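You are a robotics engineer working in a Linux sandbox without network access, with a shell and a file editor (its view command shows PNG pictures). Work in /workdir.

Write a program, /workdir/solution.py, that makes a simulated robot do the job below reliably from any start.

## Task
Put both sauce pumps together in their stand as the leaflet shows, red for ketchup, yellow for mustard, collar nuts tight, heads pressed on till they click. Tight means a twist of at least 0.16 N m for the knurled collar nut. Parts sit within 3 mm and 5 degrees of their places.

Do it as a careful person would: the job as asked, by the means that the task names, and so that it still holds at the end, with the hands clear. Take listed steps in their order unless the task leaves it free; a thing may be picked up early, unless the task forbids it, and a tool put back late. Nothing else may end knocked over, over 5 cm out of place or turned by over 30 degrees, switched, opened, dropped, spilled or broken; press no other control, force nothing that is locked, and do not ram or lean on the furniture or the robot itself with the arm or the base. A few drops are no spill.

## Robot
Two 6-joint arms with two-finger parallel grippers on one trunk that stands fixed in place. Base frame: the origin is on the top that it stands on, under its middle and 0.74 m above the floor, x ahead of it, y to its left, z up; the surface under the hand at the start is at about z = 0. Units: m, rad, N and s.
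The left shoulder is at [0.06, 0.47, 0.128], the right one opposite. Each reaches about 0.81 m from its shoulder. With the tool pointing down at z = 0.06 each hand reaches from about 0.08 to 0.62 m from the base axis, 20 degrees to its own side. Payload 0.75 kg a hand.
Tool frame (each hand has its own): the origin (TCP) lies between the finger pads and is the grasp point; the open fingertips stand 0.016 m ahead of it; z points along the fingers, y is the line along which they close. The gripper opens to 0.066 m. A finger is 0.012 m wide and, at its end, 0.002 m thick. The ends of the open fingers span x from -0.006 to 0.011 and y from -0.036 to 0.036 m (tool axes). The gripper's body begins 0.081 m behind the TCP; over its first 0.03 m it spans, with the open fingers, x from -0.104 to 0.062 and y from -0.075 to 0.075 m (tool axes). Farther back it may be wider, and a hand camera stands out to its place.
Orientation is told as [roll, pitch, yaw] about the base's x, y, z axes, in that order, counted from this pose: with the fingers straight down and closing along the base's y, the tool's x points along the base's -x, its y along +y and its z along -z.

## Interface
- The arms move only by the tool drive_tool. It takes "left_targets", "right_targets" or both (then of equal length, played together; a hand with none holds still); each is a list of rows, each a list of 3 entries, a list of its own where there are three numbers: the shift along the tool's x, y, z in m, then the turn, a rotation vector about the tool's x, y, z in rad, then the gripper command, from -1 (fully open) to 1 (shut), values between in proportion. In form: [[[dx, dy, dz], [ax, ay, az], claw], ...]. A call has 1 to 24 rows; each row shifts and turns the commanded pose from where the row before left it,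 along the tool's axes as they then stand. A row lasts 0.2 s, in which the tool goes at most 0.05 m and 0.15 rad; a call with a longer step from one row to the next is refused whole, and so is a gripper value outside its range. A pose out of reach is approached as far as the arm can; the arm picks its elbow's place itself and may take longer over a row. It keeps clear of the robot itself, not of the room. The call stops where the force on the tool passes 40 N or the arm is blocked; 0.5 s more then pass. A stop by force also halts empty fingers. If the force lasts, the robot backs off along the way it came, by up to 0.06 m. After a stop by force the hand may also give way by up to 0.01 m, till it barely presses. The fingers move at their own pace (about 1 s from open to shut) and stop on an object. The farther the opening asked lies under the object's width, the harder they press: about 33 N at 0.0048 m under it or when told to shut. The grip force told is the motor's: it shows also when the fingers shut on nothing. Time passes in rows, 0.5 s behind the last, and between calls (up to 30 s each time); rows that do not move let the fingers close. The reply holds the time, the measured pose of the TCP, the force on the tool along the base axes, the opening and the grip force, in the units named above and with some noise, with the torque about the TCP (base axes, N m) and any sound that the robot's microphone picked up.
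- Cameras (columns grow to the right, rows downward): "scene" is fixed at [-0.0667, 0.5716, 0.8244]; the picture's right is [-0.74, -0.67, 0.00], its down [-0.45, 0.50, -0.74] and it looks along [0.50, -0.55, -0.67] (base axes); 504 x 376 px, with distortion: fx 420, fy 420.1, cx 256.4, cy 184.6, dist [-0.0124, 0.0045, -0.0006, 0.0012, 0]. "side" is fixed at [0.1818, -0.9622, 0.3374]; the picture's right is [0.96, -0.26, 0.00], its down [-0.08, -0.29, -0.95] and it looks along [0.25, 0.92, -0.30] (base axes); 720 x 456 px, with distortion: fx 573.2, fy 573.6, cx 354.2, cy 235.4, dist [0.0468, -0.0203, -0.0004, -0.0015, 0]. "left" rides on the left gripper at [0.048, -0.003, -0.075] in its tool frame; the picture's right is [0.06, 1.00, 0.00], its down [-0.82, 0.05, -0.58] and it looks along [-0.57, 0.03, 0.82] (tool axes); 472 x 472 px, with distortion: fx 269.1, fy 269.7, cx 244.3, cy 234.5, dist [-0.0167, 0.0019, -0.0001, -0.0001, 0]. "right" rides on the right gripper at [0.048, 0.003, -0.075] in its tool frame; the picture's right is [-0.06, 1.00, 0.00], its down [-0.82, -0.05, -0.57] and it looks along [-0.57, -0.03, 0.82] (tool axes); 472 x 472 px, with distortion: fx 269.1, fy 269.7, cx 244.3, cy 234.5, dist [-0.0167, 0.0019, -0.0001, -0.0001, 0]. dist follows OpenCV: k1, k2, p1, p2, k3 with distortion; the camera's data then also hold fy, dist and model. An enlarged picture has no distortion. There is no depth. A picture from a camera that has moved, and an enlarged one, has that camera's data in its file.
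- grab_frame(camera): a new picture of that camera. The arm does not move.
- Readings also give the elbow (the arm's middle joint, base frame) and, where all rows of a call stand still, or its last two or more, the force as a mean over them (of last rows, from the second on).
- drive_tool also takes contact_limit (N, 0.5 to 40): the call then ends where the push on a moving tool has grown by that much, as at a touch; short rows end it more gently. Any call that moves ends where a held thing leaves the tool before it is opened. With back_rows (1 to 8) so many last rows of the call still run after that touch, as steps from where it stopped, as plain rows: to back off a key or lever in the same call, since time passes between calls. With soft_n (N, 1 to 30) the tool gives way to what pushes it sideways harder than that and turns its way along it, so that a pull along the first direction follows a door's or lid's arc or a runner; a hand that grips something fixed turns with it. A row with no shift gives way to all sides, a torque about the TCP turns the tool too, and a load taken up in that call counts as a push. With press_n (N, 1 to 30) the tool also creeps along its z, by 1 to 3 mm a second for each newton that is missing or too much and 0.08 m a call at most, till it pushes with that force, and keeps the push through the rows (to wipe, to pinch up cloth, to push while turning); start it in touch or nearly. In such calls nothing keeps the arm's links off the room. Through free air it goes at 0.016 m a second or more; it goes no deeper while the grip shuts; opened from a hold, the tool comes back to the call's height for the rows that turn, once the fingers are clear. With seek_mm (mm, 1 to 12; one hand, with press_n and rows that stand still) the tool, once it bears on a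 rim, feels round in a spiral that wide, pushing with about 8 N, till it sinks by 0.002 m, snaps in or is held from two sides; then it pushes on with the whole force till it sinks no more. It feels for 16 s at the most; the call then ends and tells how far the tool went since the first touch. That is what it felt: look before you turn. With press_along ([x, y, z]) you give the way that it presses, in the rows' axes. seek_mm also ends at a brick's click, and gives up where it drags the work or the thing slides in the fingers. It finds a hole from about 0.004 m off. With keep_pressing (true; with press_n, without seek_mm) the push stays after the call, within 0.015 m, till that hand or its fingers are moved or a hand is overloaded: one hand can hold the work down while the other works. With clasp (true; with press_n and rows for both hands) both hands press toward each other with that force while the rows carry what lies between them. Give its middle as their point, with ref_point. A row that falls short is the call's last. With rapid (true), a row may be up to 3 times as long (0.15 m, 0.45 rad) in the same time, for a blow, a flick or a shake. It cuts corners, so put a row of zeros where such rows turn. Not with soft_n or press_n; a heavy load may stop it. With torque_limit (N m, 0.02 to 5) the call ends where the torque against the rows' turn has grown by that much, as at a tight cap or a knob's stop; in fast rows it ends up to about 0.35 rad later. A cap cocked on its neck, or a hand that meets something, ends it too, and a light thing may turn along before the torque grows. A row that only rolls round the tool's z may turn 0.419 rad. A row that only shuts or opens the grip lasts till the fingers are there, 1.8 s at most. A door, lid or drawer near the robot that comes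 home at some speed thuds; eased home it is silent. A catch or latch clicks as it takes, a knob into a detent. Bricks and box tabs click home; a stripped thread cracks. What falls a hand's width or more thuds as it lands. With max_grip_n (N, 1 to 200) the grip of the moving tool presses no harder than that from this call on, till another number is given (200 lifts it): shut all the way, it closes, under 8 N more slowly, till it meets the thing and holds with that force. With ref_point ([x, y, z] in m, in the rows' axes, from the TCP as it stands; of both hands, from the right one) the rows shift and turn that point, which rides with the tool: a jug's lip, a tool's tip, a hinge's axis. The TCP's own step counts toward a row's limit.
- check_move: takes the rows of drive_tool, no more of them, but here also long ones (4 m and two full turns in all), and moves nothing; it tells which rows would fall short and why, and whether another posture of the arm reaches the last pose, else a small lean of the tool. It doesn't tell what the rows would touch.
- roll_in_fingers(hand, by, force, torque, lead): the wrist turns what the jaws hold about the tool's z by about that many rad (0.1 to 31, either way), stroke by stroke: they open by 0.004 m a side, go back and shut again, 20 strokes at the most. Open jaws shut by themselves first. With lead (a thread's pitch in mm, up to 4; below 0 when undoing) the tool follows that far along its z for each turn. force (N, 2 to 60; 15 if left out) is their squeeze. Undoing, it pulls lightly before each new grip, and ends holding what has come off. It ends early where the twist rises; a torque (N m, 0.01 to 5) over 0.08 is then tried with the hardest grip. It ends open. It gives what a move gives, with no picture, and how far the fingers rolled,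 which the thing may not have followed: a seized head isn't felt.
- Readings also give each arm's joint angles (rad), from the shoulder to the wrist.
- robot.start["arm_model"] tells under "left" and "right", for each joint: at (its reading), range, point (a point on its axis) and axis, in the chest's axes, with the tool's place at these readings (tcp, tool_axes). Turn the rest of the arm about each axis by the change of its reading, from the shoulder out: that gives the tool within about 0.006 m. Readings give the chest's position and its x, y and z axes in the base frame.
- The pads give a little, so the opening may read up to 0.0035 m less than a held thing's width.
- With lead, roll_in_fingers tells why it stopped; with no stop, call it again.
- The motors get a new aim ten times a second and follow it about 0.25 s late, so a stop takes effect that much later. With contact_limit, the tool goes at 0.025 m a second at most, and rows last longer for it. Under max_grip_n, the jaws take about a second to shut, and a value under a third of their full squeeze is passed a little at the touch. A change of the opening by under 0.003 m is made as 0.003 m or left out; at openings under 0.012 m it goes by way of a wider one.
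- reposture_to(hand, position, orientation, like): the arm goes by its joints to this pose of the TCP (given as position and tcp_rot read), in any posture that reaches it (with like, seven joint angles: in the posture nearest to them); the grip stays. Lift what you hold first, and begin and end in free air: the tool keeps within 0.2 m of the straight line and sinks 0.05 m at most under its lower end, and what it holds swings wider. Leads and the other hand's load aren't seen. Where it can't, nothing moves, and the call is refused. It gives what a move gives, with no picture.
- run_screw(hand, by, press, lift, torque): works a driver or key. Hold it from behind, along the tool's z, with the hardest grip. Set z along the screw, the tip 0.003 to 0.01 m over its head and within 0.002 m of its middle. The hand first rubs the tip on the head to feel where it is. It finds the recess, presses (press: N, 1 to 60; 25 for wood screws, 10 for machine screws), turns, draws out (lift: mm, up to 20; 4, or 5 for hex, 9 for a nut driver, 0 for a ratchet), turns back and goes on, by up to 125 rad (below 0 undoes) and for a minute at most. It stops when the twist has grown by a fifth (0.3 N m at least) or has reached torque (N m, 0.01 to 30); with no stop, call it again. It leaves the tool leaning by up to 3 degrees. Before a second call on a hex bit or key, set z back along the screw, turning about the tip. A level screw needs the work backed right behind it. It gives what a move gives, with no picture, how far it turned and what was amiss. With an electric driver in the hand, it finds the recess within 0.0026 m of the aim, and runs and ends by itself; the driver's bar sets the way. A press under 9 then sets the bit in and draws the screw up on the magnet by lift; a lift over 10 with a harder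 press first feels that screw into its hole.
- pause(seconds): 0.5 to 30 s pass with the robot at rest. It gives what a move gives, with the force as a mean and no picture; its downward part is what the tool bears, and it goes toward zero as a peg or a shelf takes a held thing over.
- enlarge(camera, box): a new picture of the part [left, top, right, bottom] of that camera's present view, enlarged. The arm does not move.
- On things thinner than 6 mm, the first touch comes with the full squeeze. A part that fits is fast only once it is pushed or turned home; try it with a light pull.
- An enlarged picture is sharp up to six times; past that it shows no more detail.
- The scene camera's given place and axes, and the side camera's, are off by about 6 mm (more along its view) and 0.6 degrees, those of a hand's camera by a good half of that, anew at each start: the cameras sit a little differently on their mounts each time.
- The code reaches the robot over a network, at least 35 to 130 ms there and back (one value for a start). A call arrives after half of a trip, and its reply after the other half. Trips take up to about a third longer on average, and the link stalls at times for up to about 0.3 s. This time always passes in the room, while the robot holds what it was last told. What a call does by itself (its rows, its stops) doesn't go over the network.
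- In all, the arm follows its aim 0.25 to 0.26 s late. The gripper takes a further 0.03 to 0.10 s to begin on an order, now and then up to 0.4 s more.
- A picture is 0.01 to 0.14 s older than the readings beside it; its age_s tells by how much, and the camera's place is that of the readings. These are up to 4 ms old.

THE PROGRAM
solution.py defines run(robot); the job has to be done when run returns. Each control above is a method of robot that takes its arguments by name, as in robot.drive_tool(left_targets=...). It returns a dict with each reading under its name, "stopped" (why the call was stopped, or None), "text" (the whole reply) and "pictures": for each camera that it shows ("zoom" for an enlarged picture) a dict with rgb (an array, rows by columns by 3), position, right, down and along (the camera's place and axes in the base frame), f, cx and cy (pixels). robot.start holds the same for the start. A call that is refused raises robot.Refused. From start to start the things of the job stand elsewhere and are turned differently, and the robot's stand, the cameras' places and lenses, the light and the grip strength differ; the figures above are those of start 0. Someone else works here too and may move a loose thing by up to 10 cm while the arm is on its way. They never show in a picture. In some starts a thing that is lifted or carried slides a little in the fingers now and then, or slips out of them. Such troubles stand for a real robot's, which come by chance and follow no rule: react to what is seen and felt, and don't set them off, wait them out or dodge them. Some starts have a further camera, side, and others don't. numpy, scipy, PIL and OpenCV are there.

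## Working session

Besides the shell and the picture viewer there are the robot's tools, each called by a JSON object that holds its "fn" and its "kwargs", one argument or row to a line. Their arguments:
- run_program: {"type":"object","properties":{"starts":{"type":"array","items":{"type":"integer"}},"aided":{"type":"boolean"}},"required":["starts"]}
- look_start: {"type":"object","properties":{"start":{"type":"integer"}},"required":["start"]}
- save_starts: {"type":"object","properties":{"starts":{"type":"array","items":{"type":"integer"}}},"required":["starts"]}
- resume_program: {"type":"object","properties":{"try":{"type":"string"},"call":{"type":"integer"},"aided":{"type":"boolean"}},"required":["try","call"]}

Start 0 reads:
t: 0.0
left_position: [0.3964, 0.4691, 0.265]
left_tcp_rot: [0.002, 0.014, -0.002]
left_force: [0.0, -1.4, 0.1]
left_moment: [-0.01, 0.01, 0.01]
left_grip_width: 0.0659
left_grip_force: 0.2
left_joint angles: [0.003, -0.061, 0.0, 1.52, -0.002, 1.696, 0.002]
left_elbow: [0.101, 0.4699, 0.4309]
right_position: [0.3235, -0.4075, 0.2701]
right_tcp_rot: [-0.005, 0.012, 0.0]
right_force: [-1.0, 0.4, -0.2]
right_moment: [0.01, -0.01, 0.0]
right_grip_width: 0.0659
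right_grip_force: 0.0
right_joint angles: [0.236, -0.274, 0.0, 1.723, -0.002, 1.709, 0.234]
right_elbow: [0.0371, -0.476, 0.4329]
chest position: [-0.0, -0.0002, 0.128]
chest axes: [[1.0, -0.0002, 0.0], [0.0002, 1.0, 0.0], [0.0, 0.0, 1.0]]
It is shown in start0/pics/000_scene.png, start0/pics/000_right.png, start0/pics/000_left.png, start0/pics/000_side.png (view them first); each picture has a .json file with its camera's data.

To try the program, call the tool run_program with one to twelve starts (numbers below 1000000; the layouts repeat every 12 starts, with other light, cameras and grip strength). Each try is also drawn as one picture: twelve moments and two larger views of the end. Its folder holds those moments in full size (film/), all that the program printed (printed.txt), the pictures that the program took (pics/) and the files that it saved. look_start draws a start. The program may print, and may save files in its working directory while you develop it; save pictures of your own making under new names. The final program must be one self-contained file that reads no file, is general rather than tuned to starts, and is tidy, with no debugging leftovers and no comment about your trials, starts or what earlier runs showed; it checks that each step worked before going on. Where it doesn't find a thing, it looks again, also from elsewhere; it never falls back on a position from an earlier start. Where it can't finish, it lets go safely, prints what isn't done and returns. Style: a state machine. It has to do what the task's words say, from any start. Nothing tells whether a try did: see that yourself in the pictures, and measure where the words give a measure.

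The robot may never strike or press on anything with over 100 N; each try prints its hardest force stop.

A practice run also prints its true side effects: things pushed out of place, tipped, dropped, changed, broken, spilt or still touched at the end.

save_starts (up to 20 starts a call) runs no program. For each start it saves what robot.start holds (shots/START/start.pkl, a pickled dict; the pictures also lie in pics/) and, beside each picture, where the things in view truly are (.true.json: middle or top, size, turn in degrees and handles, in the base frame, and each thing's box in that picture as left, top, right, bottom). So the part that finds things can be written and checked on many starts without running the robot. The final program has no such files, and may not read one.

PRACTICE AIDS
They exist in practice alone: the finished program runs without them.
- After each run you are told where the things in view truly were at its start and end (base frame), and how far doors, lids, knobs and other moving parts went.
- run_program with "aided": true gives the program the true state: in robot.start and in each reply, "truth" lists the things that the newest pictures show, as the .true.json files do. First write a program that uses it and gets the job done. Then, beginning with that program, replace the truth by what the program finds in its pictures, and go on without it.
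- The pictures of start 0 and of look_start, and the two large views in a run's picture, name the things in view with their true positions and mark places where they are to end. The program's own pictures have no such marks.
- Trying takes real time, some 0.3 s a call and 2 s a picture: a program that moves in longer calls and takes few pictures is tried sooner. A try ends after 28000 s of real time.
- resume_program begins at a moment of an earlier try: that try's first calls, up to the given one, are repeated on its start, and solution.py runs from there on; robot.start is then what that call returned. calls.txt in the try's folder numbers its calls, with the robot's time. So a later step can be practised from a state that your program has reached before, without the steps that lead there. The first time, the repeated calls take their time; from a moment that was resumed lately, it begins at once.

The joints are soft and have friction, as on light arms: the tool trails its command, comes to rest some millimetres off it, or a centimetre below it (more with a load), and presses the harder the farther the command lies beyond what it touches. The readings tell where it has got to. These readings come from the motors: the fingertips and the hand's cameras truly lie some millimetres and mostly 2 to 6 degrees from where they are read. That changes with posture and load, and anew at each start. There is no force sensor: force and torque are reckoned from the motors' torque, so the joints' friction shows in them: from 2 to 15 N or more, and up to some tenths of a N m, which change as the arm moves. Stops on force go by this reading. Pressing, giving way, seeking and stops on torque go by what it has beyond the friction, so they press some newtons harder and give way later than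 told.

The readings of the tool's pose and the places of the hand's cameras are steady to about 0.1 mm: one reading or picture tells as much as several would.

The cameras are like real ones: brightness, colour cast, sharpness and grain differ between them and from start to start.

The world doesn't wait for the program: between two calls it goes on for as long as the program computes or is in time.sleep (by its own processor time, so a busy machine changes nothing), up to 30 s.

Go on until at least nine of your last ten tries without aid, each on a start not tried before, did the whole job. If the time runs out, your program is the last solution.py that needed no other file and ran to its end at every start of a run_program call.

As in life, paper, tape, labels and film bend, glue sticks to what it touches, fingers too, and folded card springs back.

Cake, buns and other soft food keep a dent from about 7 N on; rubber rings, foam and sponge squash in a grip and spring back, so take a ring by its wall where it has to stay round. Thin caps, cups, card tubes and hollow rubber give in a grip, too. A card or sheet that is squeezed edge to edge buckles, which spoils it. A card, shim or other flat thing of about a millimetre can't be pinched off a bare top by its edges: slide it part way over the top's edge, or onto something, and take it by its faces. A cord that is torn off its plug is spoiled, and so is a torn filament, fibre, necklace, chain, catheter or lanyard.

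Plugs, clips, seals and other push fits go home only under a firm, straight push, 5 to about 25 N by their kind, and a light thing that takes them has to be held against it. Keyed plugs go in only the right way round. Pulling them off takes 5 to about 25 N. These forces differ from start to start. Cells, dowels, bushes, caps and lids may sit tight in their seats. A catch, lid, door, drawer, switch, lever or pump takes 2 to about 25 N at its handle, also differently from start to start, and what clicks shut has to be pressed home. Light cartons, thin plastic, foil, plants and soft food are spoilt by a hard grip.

```bash
cd /workdir; ls -laR . | head -50; cat start0/pics/*.json; nproc; free -g; python3 -V
```

```text
.:
total 16
drwxr-xr-x  4 agent agent 4096 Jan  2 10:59 .
drwxr-xr-x 22 root  root  4096 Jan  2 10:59 ..
drwxr-xr-x  2 agent agent 4096 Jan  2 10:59 pics
drwxr-xr-x  3 agent agent 4096 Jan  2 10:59 start0

./pics:
total 8
drwxr-xr-x 2 agent agent 4096 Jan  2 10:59 .
drwxr-xr-x 4 agent agent 4096 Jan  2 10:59 ..

./start0:
total 12
drwxr-xr-x 3 agent agent 4096 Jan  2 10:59 .
drwxr-xr-x 4 agent agent 4096 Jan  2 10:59 ..
drwxr-xr-x 2 agent agent 4096 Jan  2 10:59 pics

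./start0/pics:
total 1420
drwxr-xr-x 2 agent agent   4096 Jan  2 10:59 .
drwxr-xr-x 3 agent agent   4096 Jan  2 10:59 ..
-rw-r--r-- 1 agent agent    277 Jan  1  1970 000_left.json
-rw-r--r-- 1 agent agent 297997 Jan  1  1970 000_left.png
-rw-r--r-- 1 agent agent    278 Jan  1  1970 000_right.json
-rw-r--r-- 1 agent agent 285276 Jan  1  1970 000_right.png
-rw-r--r-- 1 agent agent    278 Jan  1  1970 000_scene.json
-rw-r--r-- 1 agent agent 281752 Jan  1  1970 000_scene.png
-rw-r--r-- 1 agent agent    278 Jan  1  1970 000_side.json
-rw-r--r-- 1 agent agent 558868 Jan  1  1970 000_side.png
{"position": [0.3499, 0.4667, 0.3395], "right": [-0.0576, 0.9984, 0.0014], "down": [0.825, 0.0468, 0.5633], "along": [0.5622, 0.0337, -0.8263], "f": 269.1, "cx": 244.3, "cy": 234.5, "fy": 269.7, "dist": [-0.0167, 0.0019, -0.0001, -0.0001, 0], "model": "radial", "age_s": 0.031}{"position": [0.2767, -0.4048, 0.3464], "right": [0.0611, 0.9981, -0.0067], "down": [0.8245, -0.0467, 0.564], "along": [0.5626, -0.04, -0.8257], "f": 269.1, "cx": 244.3, "cy": 234.5, "fy": 269.7, "dist": [-0.0167, 0.0019, -0.0001, -0.0001, 0], "model": "radial", "age_s": 0.045}{"position": [-0.0667, 0.5716, 0.8244], "right": [-0.742, -0.6704, 0.0], "down": [-0.4486, 0.4965, -0.7431], "along": [0.4982, -0.5514, -0.6691], "f": 420.0, "cx": 256.4, "cy": 184.6, "fy": 420.1, "dist": [-0.0124, 0.0045, -0.0006, 0.0012, 0], "model": "radial", "age_s": 0.037}{"position": [0.1818, -0.9622, 0.3374], "right": [0.9647, -0.2635, 0.0], "down": [-0.0801, -0.2931, -0.9527], "along": [0.251, 0.9191, -0.3038], "f": 573.2, "cx": 354.2, "cy": 235.4, "fy": 573.6, "dist": [0.0468, -0.0203, -0.0004, -0.0015, 0], "model": "radial", "age_s": 0.025}2
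               total        used        free      shared  buff/cache   available
Mem:               3           0           3           0           0           3
Swap:              0           0           0
Python 3.13.15
```

View /workdir/start0/pics/000_scene.png

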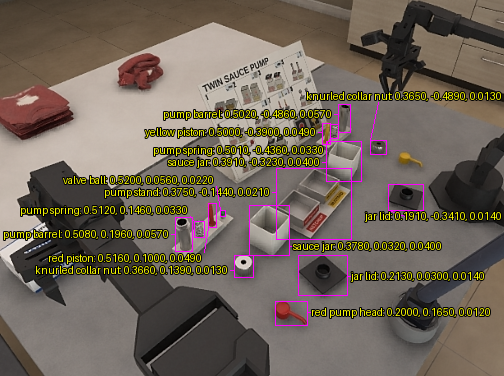

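View /workdir/start0/pics/000_right.png

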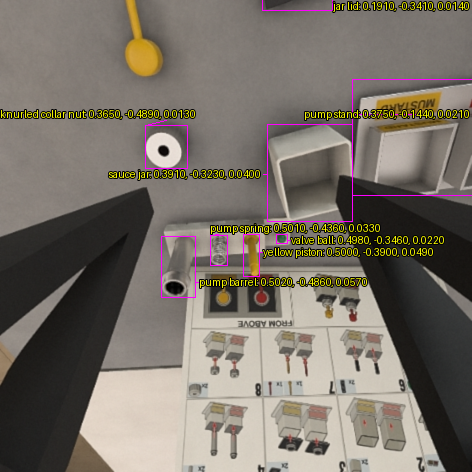

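View /workdir/start0/pics/000_left.png

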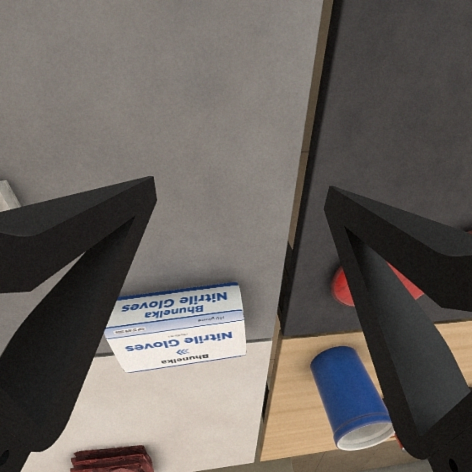

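View /workdir/start0/pics/000_side.png

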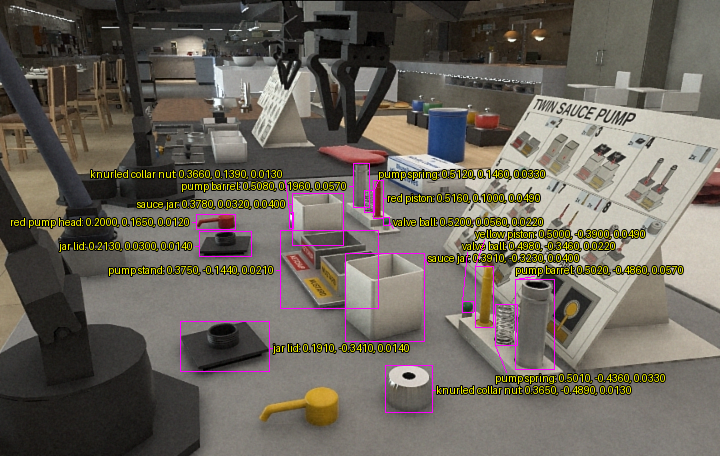

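{"fn": "save_starts", "kwargs": {
  "starts": [0,1,2,3,4,5,6,7,8,9,10,11]
}}

```text
shots/0: start.pkl, pics/000_scene.true.json, pics/000_right.true.json, pics/000_left.true.json, pics/000_side.true.json
shots/1: start.pkl, pics/000_scene.true.json, pics/000_right.true.json, pics/000_left.true.json, pics/000_side.true.json
shots/2: start.pkl, pics/000_scene.true.json, pics/000_right.true.json, pics/000_left.true.json, pics/000_side.true.json
shots/3: start.pkl, pics/000_scene.true.json, pics/000_right.true.json, pics/000_left.true.json, pics/000_side.true.json
shots/4: start.pkl, pics/000_scene.true.json, pics/000_right.true.json, pics/000_left.true.json, pics/000_side.true.json
shots/5: start.pkl, pics/000_scene.true.json, pics/000_right.true.json, pics/000_left.true.json, pics/000_side.true.json
shots/6: start.pkl, pics/000_scene.true.json, pics/000_right.true.json, pics/000_left.true.json, pics/000_side.true.json
shots/7: start.pkl, pics/000_scene.true.json, pics/000_right.true.json, pics/000_left.true.json, pics/000_side.true.json
shots/8: start.pkl, pics/000_scene.true.json, pics/000_right.true.json, pics/000_left.true.json, pics/000_side.true.json
shots/9: start.pkl, pics/000_scene.true.json, pics/000_right.true.json, pics/000_left.true.json, pics/000_side.true.json
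shots/10: start.pkl, pics/000_scene.true.json, pics/000_right.true.json, pics/000_left.true.json, pics/000_side.true.json
shots/11: start.pkl, pics/000_scene.true.json, pics/000_right.true.json, pics/000_left.true.json, pics/000_side.true.json
```

```bash
cd /workdir; ls shots/0 shots/0/pics; python3 -c "
import json,pickle
for c in ['scene','side','right']:
    d=json.load(open(f'shots/0/pics/000_{c}.true.json'))
    print(c)
    for t in (d if isinstance(d,list) else d.get('things',d)): print(t)
s=pickle.load(open('shots/0/start.pkl','rb'))
for k,v in s.items():
    if k=='pictures':
        for c,p in v.items(): print(c,{a:(b if a!='rgb' else b.shape) for a,b in p.items()})
    else: print(k,v)
"; pip list 2>/dev/null
```

```text
shots/0:
pics
start.pkl

shots/0/pics:
000_left.json
000_left.png
000_left.true.json
000_right.json
000_right.png
000_right.true.json
000_scene.json
000_scene.png
000_scene.true.json
000_side.json
000_side.png
000_side.true.json
scene
{'name': 'pump stand', 'centre': [0.375, -0.144, 0.021], 'size': [0.224, 0.131, 0.041], 'yaw': -85.0, 'tilt': 0, 'foot_top_z': [0.0, 0.041], 'box': [276, 168, 351, 239]}
{'name': 'sauce jar', 'centre': [0.378, 0.032, 0.04], 'size': [0.075, 0.075, 0.08], 'yaw': -84.0, 'tilt': 0, 'foot_top_z': [0.0, 0.08], 'box': [249, 205, 289, 255]}
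{'name': 'jar lid', 'centre': [0.213, 0.03, 0.014], 'size': [0.08, 0.08, 0.027], 'yaw': -100.0, 'tilt': 0, 'foot_top_z': [0.0, 0.027], 'box': [298, 255, 347, 295]}
{'name': 'pump barrel', 'centre': [0.508, 0.196, 0.057], 'size': [0.035, 0.033, 0.104], 'yaw': -85.0, 'tilt': 0, 'foot_top_z': [0.005, 0.109], 'box': [175, 217, 192, 251]}
{'name': 'valve ball', 'centre': [0.52, 0.056, 0.022], 'size': [0.014, 0.014, 0.014], 'yaw': -85.0, 'tilt': 0, 'foot_top_z': [0.015, 0.029], 'box': [220, 210, 225, 216]}
{'name': 'pump spring', 'centre': [0.512, 0.146, 0.033], 'size': [0.02, 0.019, 0.056], 'yaw': -85.0, 'tilt': 0, 'foot_top_z': [0.005, 0.061], 'box': [194, 221, 204, 237]}
{'name': 'red piston', 'centre': [0.516, 0.1, 0.049], 'size': [0.021, 0.021, 0.088], 'yaw': -85.0, 'tilt': 0, 'foot_top_z': [0.005, 0.093], 'box': [208, 203, 216, 227]}
{'name': 'sauce jar', 'centre': [0.391, -0.323, 0.04], 'size': [0.075, 0.075, 0.08], 'yaw': -77.0, 'tilt': 0, 'foot_top_z': [0.0, 0.08], 'box': [326, 141, 361, 181]}
{'name': 'jar lid', 'centre': [0.191, -0.341, 0.014], 'size': [0.08, 0.08, 0.027], 'yaw': -76.0, 'tilt': 0, 'foot_top_z': [0.0, 0.027], 'box': [388, 184, 423, 210]}
{'name': 'pump barrel', 'centre': [0.502, -0.486, 0.057], 'size': [0.035, 0.033, 0.104], 'yaw': -89.0, 'tilt': 0, 'foot_top_z': [0.005, 0.109], 'box': [338, 104, 350, 132]}
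{'name': 'valve ball', 'centre': [0.498, -0.346, 0.022], 'size': [0.014, 0.014, 0.014], 'yaw': -89.0, 'tilt': 0, 'foot_top_z': [0.015, 0.029]}
{'name': 'pump spring', 'centre': [0.501, -0.436, 0.033], 'size': [0.02, 0.019, 0.056], 'yaw': -89.0, 'tilt': 0, 'foot_top_z': [0.005, 0.061], 'box': [330, 124, 338, 138]}
{'name': 'yellow piston', 'centre': [0.5, -0.39, 0.049], 'size': [0.021, 0.021, 0.088], 'yaw': -89.0, 'tilt': 0, 'foot_top_z': [0.005, 0.093], 'box': [322, 123, 330, 144]}
{'name': 'knurled collar nut', 'centre': [0.366, 0.139, 0.013], 'size': [0.046, 0.046, 0.026], 'yaw': -64.0, 'tilt': 0, 'foot_top_z': [0.0, 0.026], 'box': [234, 255, 253, 277]}
{'name': 'red pump head', 'centre': [0.2, 0.165, 0.012], 'size': [0.032, 0.075, 0.024], 'yaw': -80.0, 'tilt': 0, 'foot_top_z': [0.0, 0.024], 'box': [275, 301, 307, 325]}
{'name': 'knurled collar nut', 'centre': [0.365, -0.489, 0.013], 'size': [0.046, 0.046, 0.026], 'yaw': -108.0, 'tilt': 0, 'foot_top_z': [0.0, 0.026], 'box': [370, 140, 386, 154]}
side
{'name': 'pump stand', 'centre': [0.375, -0.144, 0.021], 'size': [0.224, 0.131, 0.041], 'yaw': -85.0, 'tilt': 0, 'foot_top_z': [0.0, 0.041], 'box': [280, 230, 378, 308]}
{'name': 'sauce jar', 'centre': [0.378, 0.032, 0.04], 'size': [0.075, 0.075, 0.08], 'yaw': -84.0, 'tilt': 0, 'foot_top_z': [0.0, 0.08], 'box': [292, 193, 343, 245]}
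{'name': 'jar lid', 'centre': [0.213, 0.03, 0.014], 'size': [0.08, 0.08, 0.027], 'yaw': -100.0, 'tilt': 0, 'foot_top_z': [0.0, 0.027], 'box': [199, 231, 251, 256]}
{'name': 'pump barrel', 'centre': [0.508, 0.196, 0.057], 'size': [0.035, 0.033, 0.104], 'yaw': -85.0, 'tilt': 0, 'foot_top_z': [0.005, 0.109], 'box': [353, 163, 369, 207]}
{'name': 'valve ball', 'centre': [0.52, 0.056, 0.022], 'size': [0.014, 0.014, 0.014], 'yaw': -85.0, 'tilt': 0, 'foot_top_z': [0.015, 0.029], 'box': [383, 217, 389, 225]}
{'name': 'pump spring', 'centre': [0.512, 0.146, 0.033], 'size': [0.02, 0.019, 0.056], 'yaw': -85.0, 'tilt': 0, 'foot_top_z': [0.005, 0.061], 'box': [364, 190, 374, 212]}
{'name': 'red piston', 'centre': [0.516, 0.1, 0.049], 'size': [0.021, 0.021, 0.088], 'yaw': -85.0, 'tilt': 0, 'foot_top_z': [0.005, 0.093], 'box': [373, 180, 383, 218]}
{'name': 'sauce jar', 'centre': [0.391, -0.323, 0.04], 'size': [0.075, 0.075, 0.08], 'yaw': -77.0, 'tilt': 0, 'foot_top_z': [0.0, 0.08], 'box': [345, 253, 424, 341]}
{'name': 'jar lid', 'centre': [0.191, -0.341, 0.014], 'size': [0.08, 0.08, 0.027], 'yaw': -76.0, 'tilt': 0, 'foot_top_z': [0.0, 0.027], 'box': [180, 321, 269, 371]}
{'name': 'pump barrel', 'centre': [0.502, -0.486, 0.057], 'size': [0.035, 0.033, 0.104], 'yaw': -89.0, 'tilt': 0, 'foot_top_z': [0.005, 0.109], 'box': [515, 279, 554, 369]}
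{'name': 'valve ball', 'centre': [0.498, -0.346, 0.022], 'size': [0.014, 0.014, 0.014], 'yaw': -89.0, 'tilt': 0, 'foot_top_z': [0.015, 0.029], 'box': [462, 301, 473, 312]}
{'name': 'pump spring', 'centre': [0.501, -0.436, 0.033], 'size': [0.02, 0.019, 0.056], 'yaw': -89.0, 'tilt': 0, 'foot_top_z': [0.005, 0.061], 'box': [495, 304, 517, 345]}
{'name': 'yellow piston', 'centre': [0.5, -0.39, 0.049], 'size': [0.021, 0.021, 0.088], 'yaw': -89.0, 'tilt': 0, 'foot_top_z': [0.005, 0.093], 'box': [475, 266, 493, 327]}
{'name': 'knurled collar nut', 'centre': [0.366, 0.139, 0.013], 'size': [0.046, 0.046, 0.026], 'yaw': -64.0, 'tilt': 0, 'foot_top_z': [0.0, 0.026], 'box': [289, 212, 293, 228]}
{'name': 'red pump head', 'centre': [0.2, 0.165, 0.012], 'size': [0.032, 0.075, 0.024], 'yaw': -80.0, 'tilt': 0, 'foot_top_z': [0.0, 0.024], 'box': [196, 214, 235, 229]}
{'name': 'knurled collar nut', 'centre': [0.365, -0.489, 0.013], 'size': [0.046, 0.046, 0.026], 'yaw': -108.0, 'tilt': 0, 'foot_top_z': [0.0, 0.026], 'box': [385, 365, 432, 412]}
right
{'name': 'pump stand', 'centre': [0.375, -0.144, 0.021], 'size': [0.224, 0.131, 0.041], 'yaw': -85.0, 'tilt': 0, 'foot_top_z': [0.0, 0.041], 'box': [352, 79, 492, 195]}
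{'name': 'sauce jar', 'centre': [0.378, 0.032, 0.04], 'size': [0.075, 0.075, 0.08], 'yaw': -84.0, 'tilt': 0, 'foot_top_z': [0.0, 0.08]}
{'name': 'jar lid', 'centre': [0.213, 0.03, 0.014], 'size': [0.08, 0.08, 0.027], 'yaw': -100.0, 'tilt': 0, 'foot_top_z': [0.0, 0.027]}
{'name': 'pump barrel', 'centre': [0.508, 0.196, 0.057], 'size': [0.035, 0.033, 0.104], 'yaw': -85.0, 'tilt': 0, 'foot_top_z': [0.005, 0.109]}
{'name': 'valve ball', 'centre': [0.52, 0.056, 0.022], 'size': [0.014, 0.014, 0.014], 'yaw': -85.0, 'tilt': 0, 'foot_top_z': [0.015, 0.029]}
{'name': 'pump spring', 'centre': [0.512, 0.146, 0.033], 'size': [0.02, 0.019, 0.056], 'yaw': -85.0, 'tilt': 0, 'foot_top_z': [0.005, 0.061]}
{'name': 'red piston', 'centre': [0.516, 0.1, 0.049], 'size': [0.021, 0.021, 0.088], 'yaw': -85.0, 'tilt': 0, 'foot_top_z': [0.005, 0.093]}
{'name': 'sauce jar', 'centre': [0.391, -0.323, 0.04], 'size': [0.075, 0.075, 0.08], 'yaw': -77.0, 'tilt': 0, 'foot_top_z': [0.0, 0.08], 'box': [267, 124, 352, 221]}
{'name': 'jar lid', 'centre': [0.191, -0.341, 0.014], 'size': [0.08, 0.08, 0.027], 'yaw': -76.0, 'tilt': 0, 'foot_top_z': [0.0, 0.027], 'box': [262, -14, 332, 10]}
{'name': 'pump barrel', 'centre': [0.502, -0.486, 0.057], 'size': [0.035, 0.033, 0.104], 'yaw': -89.0, 'tilt': 0, 'foot_top_z': [0.005, 0.109], 'box': [161, 236, 195, 297]}
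{'name': 'valve ball', 'centre': [0.498, -0.346, 0.022], 'size': [0.014, 0.014, 0.014], 'yaw': -89.0, 'tilt': 0, 'foot_top_z': [0.015, 0.029], 'box': [276, 234, 287, 243]}
{'name': 'pump spring', 'centre': [0.501, -0.436, 0.033], 'size': [0.02, 0.019, 0.056], 'yaw': -89.0, 'tilt': 0, 'foot_top_z': [0.005, 0.061], 'box': [210, 235, 227, 265]}
{'name': 'yellow piston', 'centre': [0.5, -0.39, 0.049], 'size': [0.021, 0.021, 0.088], 'yaw': -89.0, 'tilt': 0, 'foot_top_z': [0.005, 0.093], 'box': [243, 234, 259, 276]}
{'name': 'knurled collar nut', 'centre': [0.366, 0.139, 0.013], 'size': [0.046, 0.046, 0.026], 'yaw': -64.0, 'tilt': 0, 'foot_top_z': [0.0, 0.026]}
{'name': 'red pump head', 'centre': [0.2, 0.165, 0.012], 'size': [0.032, 0.075, 0.024], 'yaw': -80.0, 'tilt': 0, 'foot_top_z': [0.0, 0.024]}
{'name': 'knurled collar nut', 'centre': [0.365, -0.489, 0.013], 'size': [0.046, 0.046, 0.026], 'yaw': -108.0, 'tilt': 0, 'foot_top_z': [0.0, 0.026], 'box': [145, 125, 187, 168]}
stopped None
text t: 0.0
left_position: [0.3964, 0.4691, 0.265]
left_tcp_rot: [0.002, 0.014, -0.002]
left_force: [0.0, -1.4, 0.1]
left_moment: [-0.01, 0.01, 0.01]
left_grip_width: 0.0659
left_grip_force: 0.2
left_joint angles: [0.003, -0.061, 0.0, 1.52, -0.002, 1.696, 0.002]
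left_elbow: [0.101, 0.4699, 0.4309]
right_position: [0.3235, -0.4075, 0.2701]
right_tcp_rot: [-0.005, 0.012, 0.0]
right_force: [-1.0, 0.4, -0.2]
right_moment: [0.01, -0.01, 0.0]
right_grip_width: 0.0659
right_grip_force: 0.0
right_joint angles: [0.236, -0.274, 0.0, 1.723, -0.002, 1.709, 0.234]
right_elbow: [0.0371, -0.476, 0.4329]
chest position: [-0.0, -0.0002, 0.128]
chest axes: [[1.0, -0.0002, 0.0], [0.0002, 1.0, 0.0], [0.0, 0.0, 1.0]]
t 0.0
left_position [0.3964, 0.4691, 0.265]
left_tcp_rot [0.002, 0.014, -0.002]
left_force [0.0, -1.4, 0.1]
left_moment [-0.01, 0.01, 0.01]
left_grip_width 0.0659
left_grip_force 0.2
left_joint angles [0.003, -0.061, 0.0, 1.52, -0.002, 1.696, 0.002]
left_elbow [0.101, 0.4699, 0.4309]
right_position [0.3235, -0.4075, 0.2701]
right_tcp_rot [-0.005, 0.012, 0.0]
right_force [-1.0, 0.4, -0.2]
right_moment [0.01, -0.01, 0.0]
right_grip_width 0.0659
right_grip_force 0.0
right_joint angles [0.236, -0.274, 0.0, 1.723, -0.002, 1.709, 0.234]
right_elbow [0.0371, -0.476, 0.4329]
chest position [-0.0, -0.0002, 0.128]
chest axes [[1.0, -0.0002, 0.0], [0.0002, 1.0, 0.0], [0.0, 0.0, 1.0]]
scene {'position': array([-0.0667,  0.5716,  0.8244]), 'right': array([-0.742 , -0.6704,  0.    ]), 'down': array([-0.4486,  0.4965, -0.7431]), 'along': array([ 0.4982, -0.5514, -0.6691]), 'f': 420.0, 'cx': 256.4, 'cy': 184.6, 'fy': 420.1, 'dist': array([-0.0124,  0.0045, -0.0006,  0.0012,  0.    ]), 'model': 'radial', 'age_s': 0.037, 'rgb': (376, 504, 3)}
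right {'position': array([ 0.2767, -0.4048,  0.3464]), 'right': array([ 0.0611,  0.9981, -0.0067]), 'down': array([ 0.8245, -0.0467,  0.564 ]), 'along': array([ 0.5626, -0.04  , -0.8257]), 'f': 269.1, 'cx': 244.3, 'cy': 234.5, 'fy': 269.7, 'dist': array([-0.0167,  0.0019, -0.0001, -0.0001,  0.    ]), 'model': 'radial', 'age_s': 0.045, 'rgb': (472, 472, 3)}
left {'position': array([0.3499, 0.4667, 0.3395]), 'right': array([-0.0576,  0.9984,  0.0014]), 'down': array([0.825 , 0.0468, 0.5633]), 'along': array([ 0.5622,  0.0337, -0.8263]), 'f': 269.1, 'cx': 244.3, 'cy': 234.5, 'fy': 269.7, 'dist': array([-0.0167,  0.0019, -0.0001, -0.0001,  0.    ]), 'model': 'radial', 'age_s': 0.031, 'rgb': (472, 472, 3)}
side {'position': array([ 0.1818, -0.9622,  0.3374]), 'right': array([ 0.9647, -0.2635,  0.    ]), 'down': array([-0.0801, -0.2931, -0.9527]), 'along': array([ 0.251 ,  0.9191, -0.3038]), 'f': 573.2, 'cx': 354.2, 'cy': 235.4, 'fy': 573.6, 'dist': array([ 0.0468, -0.0203, -0.0004, -0.0015,  0.    ]), 'model': 'radial', 'age_s': 0.025, 'rgb': (456, 720, 3)}
arm_model {'left': {'at': [0.00314, -0.06196, 0.0, 1.52088, -0.00105, 1.69716, 0.00157], 'range': [[-3.05433, 3.05433], [-1.81514, 1.22173], [0.0, 0.0], [0.03491, 3.10669], [-3.05433, 3.05433], [-1.8326, 2.19911], [-3.05433, 3.05433]], 'point': [[0.06, 0.47, -0.048], [0.06, 0.47, 0.0], [0.06, 0.47, 0.0], [0.1009, 0.4699, 0.3031], [0.2996, 0.4692, 0.3255], [0.399, 0.4689, 0.3366], [0.3975, 0.469, 0.2319]], 'axis': [[0.0, 0.0, -1.0], [0.0032, 1.0, 0.0], [0.0, 0.0, 0.0], [0.0032, 1.0, 0.0], [-0.9937, 0.0032, -0.1116], [0.0031, 1.0, 0.001], [0.0145, -0.001, 0.9999]], 'slides': [False, False, False, False, False, False, False], 'tcp': [0.3962, 0.4691, 0.1369], 'tool_axes': [[-0.9999, 0.0007, 0.0137], [0.0007, 1.0, 0.001], [-0.0137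, 0.001, -0.9999]]}, 'right': {'at': [0.23492, -0.27471, 0.0, 1.72212, -0.00227, 1.70885, 0.23353], 'range': [[-3.05433, 3.05433], [-1.81514, 1.22173], [0.0, 0.0], [0.03491, 3.10669], [-3.05433, 3.05433], [-1.8326, 2.19911], [-3.05433, 3.05433]], 'point': [[0.06, -0.47, -0.048], [0.06, -0.47, 0.0], [0.06, -0.47, 0.0], [0.0366, -0.4756, 0.3049], [0.2296, -0.4294, 0.3295], [0.3262, -0.4063, 0.3419], [0.3247, -0.4069, 0.2371]], 'axis': [[0.0, 0.0, 1.0], [-0.2327, 0.9725, 0.0], [0.0, 0.0, 0.0], [-0.2327, 0.9725, 0.0], [0.9652, 0.2309, 0.123], [-0.2324, 0.9726, -0.0023], [-0.0138, -0.0057, -0.9999]], 'slides': [False, False, False, False, False, False, False], 'tcp': [0.3235, -0.4074, 0.1421], 'tool_axes': [[-0.9999, -0.0002, 0.013], [-0.0003, 1.0, -0.0057], [-0.013, -0.0057, -0.9999]]}}
```

```bash
cd /workdir; mkdir -p v; python3 -c "
from PIL import Image
import pickle
ims=[Image.fromarray(pickle.load(open(f'shots/{s}/start.pkl','rb'))['pictures']['scene']['rgb']) for s in range(12)]
W=max(i.width for i in ims);H=max(i.height for i in ims)
o=Image.new('RGB',(W*4,H*3))
for k,i in enumerate(ims): o.paste(i,((k%4)*W,(k//4)*H))
o.save('v/scenes.png')
"
```

```text
(no output)
```

View /workdir/v/scenes.png

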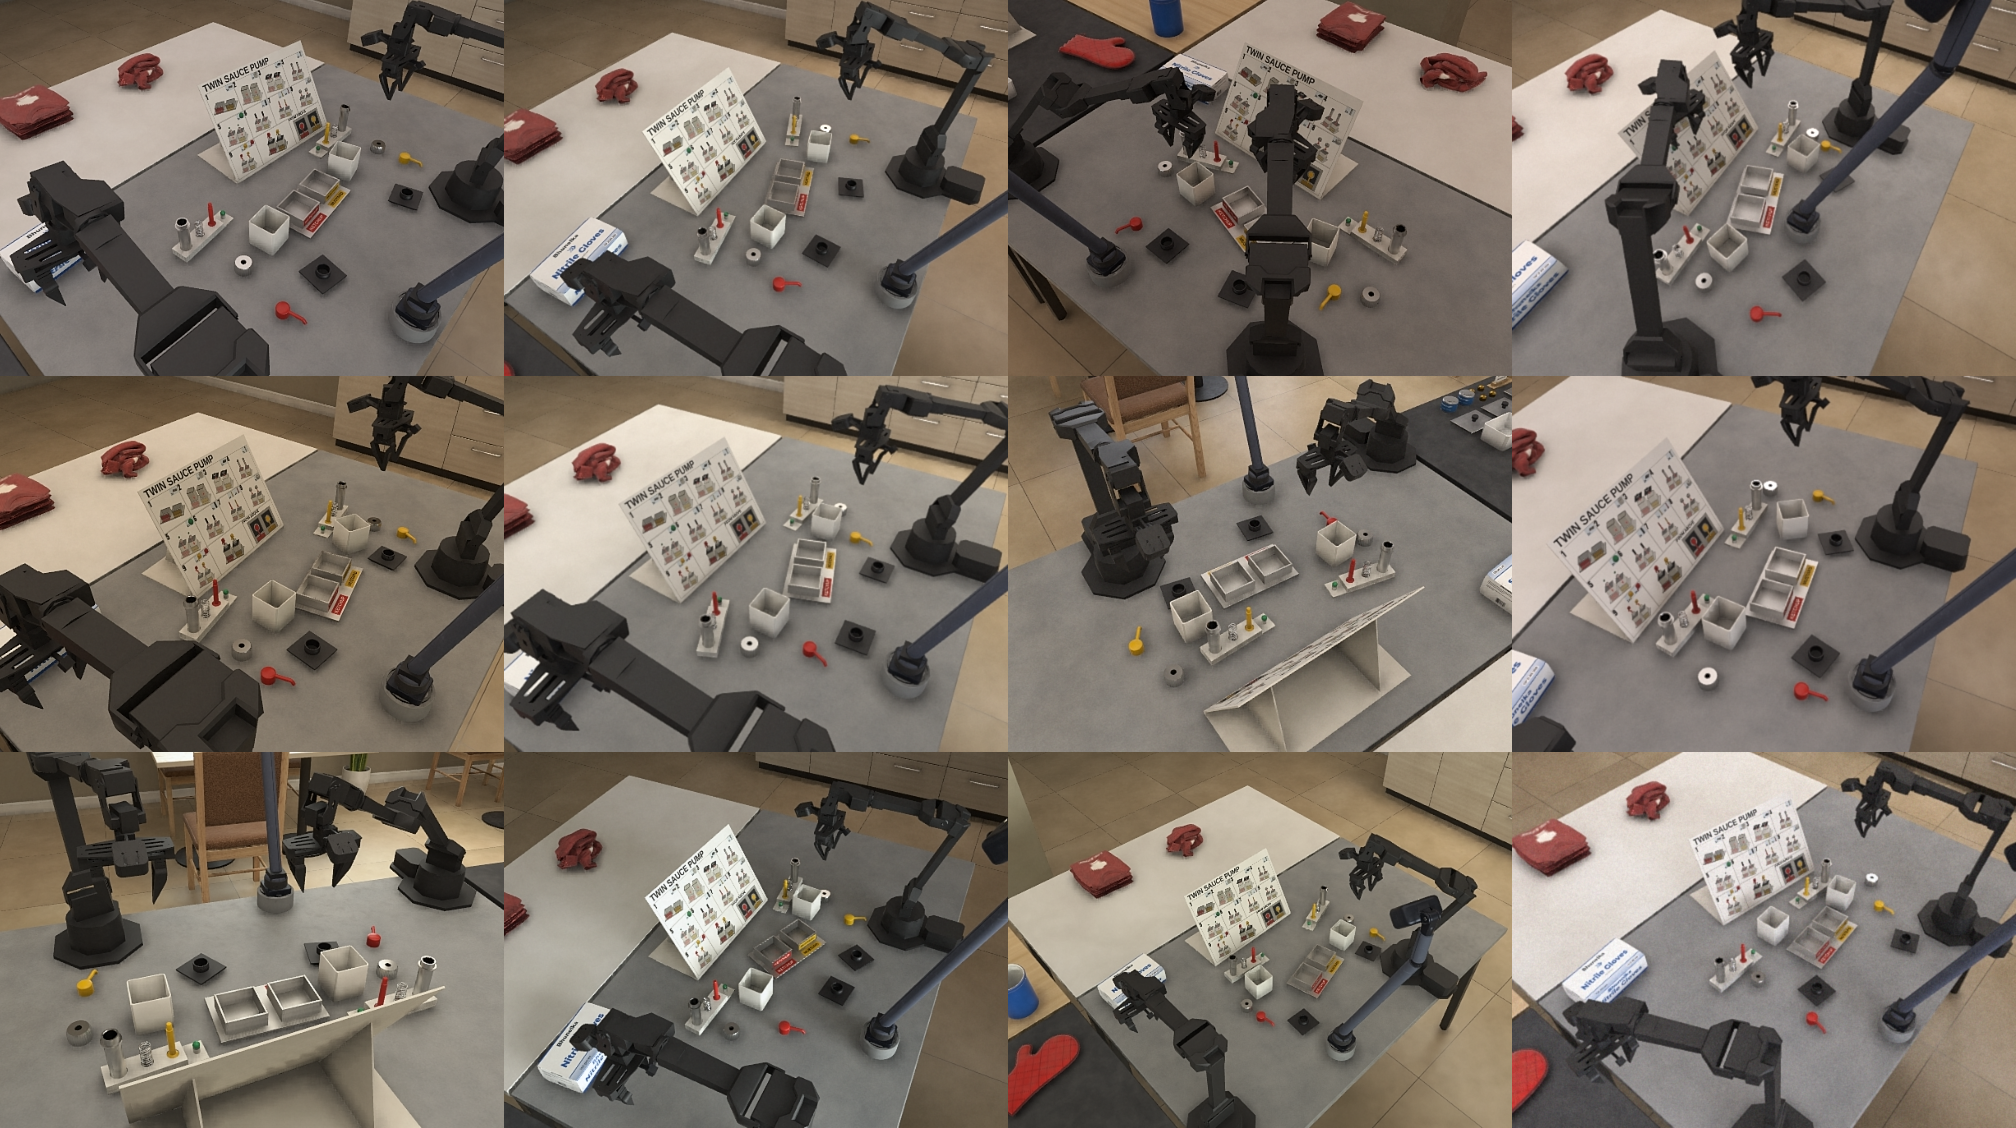

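```bash
cd /workdir; head -c 600 shots/0/pics/000_left.true.json; echo; head -c 600 shots/0/pics/000_scene.true.json; echo; python3 -c "
import json,pickle,numpy as np
for s in range(12):
    print('--- start',s)
    seen={}
    for c in ['scene','side','right','left']:
        try: d=json.load(open(f'shots/{s}/pics/000_{c}.true.json'))
        except Exception as e: print('no',c); continue
        if isinstance(d,dict): d=d.get('things',[])
        for t in d: seen[(t['name'],tuple(t['centre']))]=t
    print('; '.join(f\"{seen[k]['name'].split()[-1]} {seen[k]['centre'][0]},{seen[k]['centre'][1]} {seen[k]['yaw']:.0f}\" for k in sorted(seen) if 'spring' not in k[0] and 'piston' not in k[0]))
    print({k[0]:tuple(seen[k]['size']) for k in seen} if s<3 else '')
    st=pickle.load(open(f'shots/{s}/start.pkl','rb'))
    print(st['left_position'],st['right_position'],st['chest position'],st['arm_model']['left']['point'][0], [ (c,p['f'],p['rgb'].shape[:2]) for c,p in st['pictures'].items()])
" 
```

```text
{"time_s": 0.0, "things": [{"name": "pump stand", "centre": [0.375, -0.144, 0.021], "size": [0.224, 0.131, 0.041], "yaw": -85.0, "tilt": 0, "foot_top_z": [0.0, 0.041]}, {"name": "sauce jar", "centre": [0.378, 0.032, 0.04], "size": [0.075, 0.075, 0.08], "yaw": -84.0, "tilt": 0, "foot_top_z": [0.0, 0.08]}, {"name": "jar lid", "centre": [0.213, 0.03, 0.014], "size": [0.08, 0.08, 0.027], "yaw": -100.0, "tilt": 0, "foot_top_z": [0.0, 0.027]}, {"name": "pump barrel", "centre": [0.508, 0.196, 0.057], "size": [0.035, 0.033, 0.104], "yaw": -85.0, "tilt": 0, "foot_top_z": [0.005, 0.109]}, {"name": "valv
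{"time_s": 0.0, "things": [{"name": "pump stand", "centre": [0.375, -0.144, 0.021], "size": [0.224, 0.131, 0.041], "yaw": -85.0, "tilt": 0, "foot_top_z": [0.0, 0.041], "box": [276, 168, 351, 239]}, {"name": "sauce jar", "centre": [0.378, 0.032, 0.04], "size": [0.075, 0.075, 0.08], "yaw": -84.0, "tilt": 0, "foot_top_z": [0.0, 0.08], "box": [249, 205, 289, 255]}, {"name": "jar lid", "centre": [0.213, 0.03, 0.014], "size": [0.08, 0.08, 0.027], "yaw": -100.0, "tilt": 0, "foot_top_z": [0.0, 0.027], "box": [298, 255, 347, 295]}, {"name": "pump barrel", "centre": [0.508, 0.196, 0.057], "size": [0.035
--- start 0
lid 0.191,-0.341 -76; lid 0.213,0.03 -100; nut 0.365,-0.489 -108; nut 0.366,0.139 -64; barrel 0.502,-0.486 -89; barrel 0.508,0.196 -85; stand 0.375,-0.144 -85; head 0.2,0.165 -80; jar 0.378,0.032 -84; jar 0.391,-0.323 -77; ball 0.498,-0.346 -89; ball 0.52,0.056 -85
{'pump stand': (0.224, 0.131, 0.041), 'sauce jar': (0.075, 0.075, 0.08), 'jar lid': (0.08, 0.08, 0.027), 'pump barrel': (0.035, 0.033, 0.104), 'valve ball': (0.014, 0.014, 0.014), 'pump spring': (0.02, 0.019, 0.056), 'red piston': (0.021, 0.021, 0.088), 'yellow piston': (0.021, 0.021, 0.088), 'knurled collar nut': (0.046, 0.046, 0.026), 'red pump head': (0.032, 0.075, 0.024)}
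[0.3964, 0.4691, 0.265] [0.3235, -0.4075, 0.2701] [-0.0, -0.0002, 0.128] [0.06, 0.47, -0.048] [('scene', 420.0, (376, 504)), ('right', 269.1, (472, 472)), ('left', 269.1, (472, 472)), ('side', 573.2, (456, 720))]
--- start 1
lid 0.21,-0.014 -93; lid 0.233,-0.291 -67; nut 0.359,0.106 -79; nut 0.428,-0.523 -104; barrel 0.479,0.161 -79; barrel 0.559,-0.531 -68; stand 0.403,-0.186 -73; head 0.241,0.131 -60; jar 0.368,0.013 -92; jar 0.396,-0.389 -73; ball 0.507,-0.401 -68; ball 0.507,0.024 -79
{'pump stand': (0.224, 0.131, 0.041), 'sauce jar': (0.075, 0.075, 0.08), 'jar lid': (0.08, 0.08, 0.027), 'pump barrel': (0.035, 0.033, 0.104), 'valve ball': (0.014, 0.014, 0.014), 'pump spring': (0.02, 0.019, 0.056), 'red piston': (0.021, 0.021, 0.088), 'yellow piston': (0.021, 0.021, 0.088), 'knurled collar nut': (0.046, 0.046, 0.026), 'red pump head': (0.032, 0.075, 0.024)}
[0.3949, 0.4697, 0.2028] [0.2892, -0.3028, 0.3457] [0.0001, -0.0001, 0.1281] [0.06, 0.47, -0.048] [('scene', 375.7, (376, 504)), ('right', 269.1, (472, 472)), ('left', 269.1, (472, 472)), ('side', 552.1, (456, 720))]
--- start 2
lid 0.139,-0.062 -93; lid 0.156,-0.292 -75; nut 0.329,-0.554 -111; nut 0.33,0.138 -78; barrel 0.418,0.129 -72; barrel 0.481,-0.534 -93; stand 0.329,-0.189 -109; head 0.116,0.062 -112; jar 0.325,0.005 -97; jar 0.369,-0.379 -78; ball 0.462,-0.004 -72; ball 0.489,-0.394 -93
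{'pump stand': (0.224, 0.131, 0.041), 'sauce jar': (0.075, 0.075, 0.08), 'jar lid': (0.08, 0.08, 0.027), 'pump barrel': (0.035, 0.033, 0.104), 'valve ball': (0.014, 0.014, 0.014), 'pump spring': (0.02, 0.019, 0.056), 'red piston': (0.021, 0.021, 0.088), 'yellow piston': (0.021, 0.021, 0.088), 'knurled collar nut': (0.046, 0.046, 0.026), 'red pump head': (0.032, 0.075, 0.024)}
[0.2882, -0.0017, 0.2145] [0.2835, -0.308, 0.3199] [0.0003, -0.0001, 0.1281] [0.06, 0.47, -0.048] [('scene', 503.4, (376, 504)), ('right', 269.1, (472, 472)), ('left', 269.1, (472, 472)), ('side', 607.8, (456, 720))]
--- start 3
lid -0.083,0.132 -108; lid -0.005,-0.213 -113; nut 0.12,0.279 -66; nut 0.153,-0.336 -74; barrel 0.218,0.309 -84; barrel 0.241,-0.342 -84; stand 0.163,-0.008 -68; head -0.051,0.258 -58; jar 0.12,0.179 -97; jar 0.125,-0.217 -96; ball 0.226,-0.203 -84; ball 0.232,0.169 -84

[0.3472, 0.0601, 0.2147] [0.2925, -0.198, 0.2747] [-0.0002, 0.0001, 0.128] [0.06, 0.47, -0.048] [('scene', 329.5, (376, 504)), ('right', 269.1, (472, 472)), ('left', 269.1, (472, 472)), ('side', 622.1, (456, 720))]
--- start 4
lid 0.213,0.011 -96; lid 0.235,-0.409 -92; nut 0.332,0.11 -103; nut 0.343,-0.536 -111; barrel 0.454,0.135 -80; barrel 0.472,-0.544 -79; stand 0.302,-0.199 -77; head 0.224,0.122 -72; jar 0.343,-0.02 -92; jar 0.354,-0.405 -115; ball 0.446,-0.406 -79; ball 0.479,-0.003 -80

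[0.3949, 0.4692, 0.2027] [0.2663, -0.354, 0.3172] [0.0, 0.0001, 0.1279] [0.06, 0.47, -0.048] [('scene', 454.2, (376, 504)), ('right', 269.1, (472, 472)), ('left', 269.1, (472, 472)), ('side', 578.6, (456, 720))]
--- start 5
lid 0.132,-0.052 -86; lid 0.164,-0.31 -90; nut 0.339,0.104 -96; nut 0.365,-0.525 -126; barrel 0.427,0.148 -66; barrel 0.459,-0.518 -95; stand 0.326,-0.21 -72; head 0.194,0.046 -113; jar 0.339,0.009 -92; jar 0.366,-0.405 -86; ball 0.471,-0.378 -95; ball 0.482,0.02 -66

[0.3965, 0.4694, 0.2631] [0.2598, -0.3652, 0.2679] [-0.0001, -0.0001, 0.1279] [0.06, 0.47, -0.048] [('scene', 426.2, (376, 504)), ('right', 269.1, (472, 472)), ('left', 269.1, (472, 472)), ('side', 576.2, (456, 720))]
--- start 6
lid 0.129,-0.099 -99; lid 0.225,-0.39 -101; nut 0.338,0.131 -79; nut 0.433,-0.509 -92; barrel 0.427,-0.4 -87; barrel 0.456,0.084 -101; stand 0.271,-0.207 -93; head 0.219,0.095 -93; jar 0.332,0.027 -85; jar 0.334,-0.407 -93; ball 0.419,-0.26 -87; ball 0.43,-0.053 -101

[0.2887, -0.0096, 0.2182] [0.3379, -0.485, 0.2839] [-0.0001, -0.0001, 0.1281] [0.06, 0.47, -0.048] [('scene', 503.4, (376, 504)), ('right', 269.1, (472, 472)), ('left', 269.1, (472, 472)), ('side', 617.5, (456, 720))]
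--- start 7
lid 0.133,-0.029 -105; lid 0.205,-0.387 -54; nut 0.326,0.123 -109; nut 0.459,-0.518 -74; barrel 0.449,0.073 -97; barrel 0.458,-0.417 -91; stand 0.279,-0.183 -85; head 0.11,0.065 -86; jar 0.337,-0.391 -56; jar 0.35,-0.005 -93; ball 0.431,-0.065 -97; ball 0.461,-0.277 -91

[0.3953, 0.4697, 0.2031] [0.3195, -0.3631, 0.3425] [-0.0001, 0.0, 0.128] [0.06, 0.47, -0.048] [('scene', 479.7, (376, 504)), ('right', 269.1, (472, 472)), ('left', 269.1, (472, 472)), ('side', 622.1, (456, 720))]
--- start 8
lid 0.241,-0.252 -56; lid 0.259,0.036 -100; nut 0.362,0.143 -91; nut 0.378,-0.509 -98; barrel 0.464,0.16 -84; barrel 0.499,-0.443 -81; stand 0.399,-0.15 -87; head 0.228,0.179 -115; jar 0.365,-0.372 -88; jar 0.378,0.024 -86; ball 0.476,-0.305 -81; ball 0.478,0.02 -84

[0.2878, -0.0083, 0.2148] [0.3392, -0.3732, 0.2614] [0.0001, 0.0, 0.1281] [0.06, 0.47, -0.048] [('scene', 481.7, (376, 504)), ('right', 269.1, (472, 472)), ('left', 269.1, (472, 472)), ('side', 622.1, (456, 720))]
--- start 9
lid 0.149,-0.267 -120; lid 0.16,-0.117 -98; nut 0.34,-0.492 -76; nut 0.37,0.142 -53; barrel 0.465,-0.52 -86; barrel 0.468,0.158 -95; stand 0.357,-0.211 -112; head 0.224,0.065 -80; jar 0.364,0.002 -91; jar 0.373,-0.407 -94; ball 0.456,-0.38 -86; ball 0.457,0.019 -95

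[0.3957, 0.4711, 0.2485] [0.3253, -0.4314, 0.255] [-0.0003, -0.0, 0.1281] [0.06, 0.47, -0.048] [('scene', 503.4, (376, 504)), ('right', 269.1, (472, 472)), ('left', 269.1, (472, 472)), ('side', 605.5, (456, 720))]
--- start 10
lid 0.153,0.017 -94; lid 0.206,-0.411 -75; nut 0.336,0.116 -68; nut 0.371,-0.488 -108; barrel 0.479,0.054 -94; barrel 0.511,-0.477 -71; stand 0.279,-0.186 -76; head 0.247,0.107 -83; jar 0.316,-0.377 -82; jar 0.37,0.027 -95; ball 0.464,-0.345 -71; ball 0.469,-0.086 -94

[0.3953, 0.4697, 0.2032] [0.2509, -0.3701, 0.3163] [0.0, 0.0001, 0.128] [0.06, 0.47, -0.048] [('scene', 503.4, (376, 504)), ('right', 269.1, (472, 472)), ('left', 269.1, (472, 472)), ('side', 537.3, (456, 720))]
--- start 11
lid 0.135,-0.294 -71; lid 0.24,0.043 -99; nut 0.368,-0.466 -96; nut 0.397,0.124 -102; barrel 0.477,0.198 -92; barrel 0.492,-0.352 -96; stand 0.347,-0.139 -87; head 0.172,0.137 -104; jar 0.402,-0.315 -81; jar 0.482,-0.051 -88; ball 0.473,0.058 -92; ball 0.506,-0.212 -96

[0.3924, 0.6162, 0.2064] [0.3866, -0.404, 0.267] [0.0, -0.0, 0.1279] [0.06, 0.47, -0.048] [('scene', 503.4, (376, 504)), ('right', 269.1, (472, 472)), ('left', 269.1, (472, 472)), ('side', 622.1, (456, 720))]
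```

```bash
cd /workdir; cat > solution.py <<'EOF'
import numpy as np, time
from PIL import Image
def run(robot):
    print([m for m in dir(robot) if not m.startswith('_')])
    r=robot.enlarge(camera='scene', box=[130,60,250,150]); print(r['text']); print(r['pictures'].keys())
    p=r['pictures']['zoom']; print({k:(v if k!='rgb' else v.shape) for k,v in p.items()})
    r=robot.enlarge(camera='right', box=[180,260,420,472])
    p=r['pictures']['zoom']; print({k:(v if k!='rgb' else v.shape) for k,v in p.items()})
    r=robot.enlarge(camera='side', box=[480,80,720,380])
    p=r['pictures']['zoom']; print({k:(v if k!='rgb' else v.shape) for k,v in p.items()})
    r=robot.drive_tool(right_targets=[[[0.02,0.02,0.0],[0,0,0],-1]]*2); print(r['text']); print({k:v for k,v in r.items() if k not in ('text','pictures')}); print(r['pictures'].keys())
    r=robot.check_move(right_targets=[[[0.02,0.02,0.0],[0,0,0],-1],[[-0.8,0.02,0.0],[0,0,0],-1]]); print(r)
    r=robot.grab_frame(camera='right'); print(r['text']); print({k:v for k,v in r.items() if k not in ('text','pictures')})
    r=robot.pause(seconds=0.5); print(r['text'])
EOF
```

```text
(no output)
```

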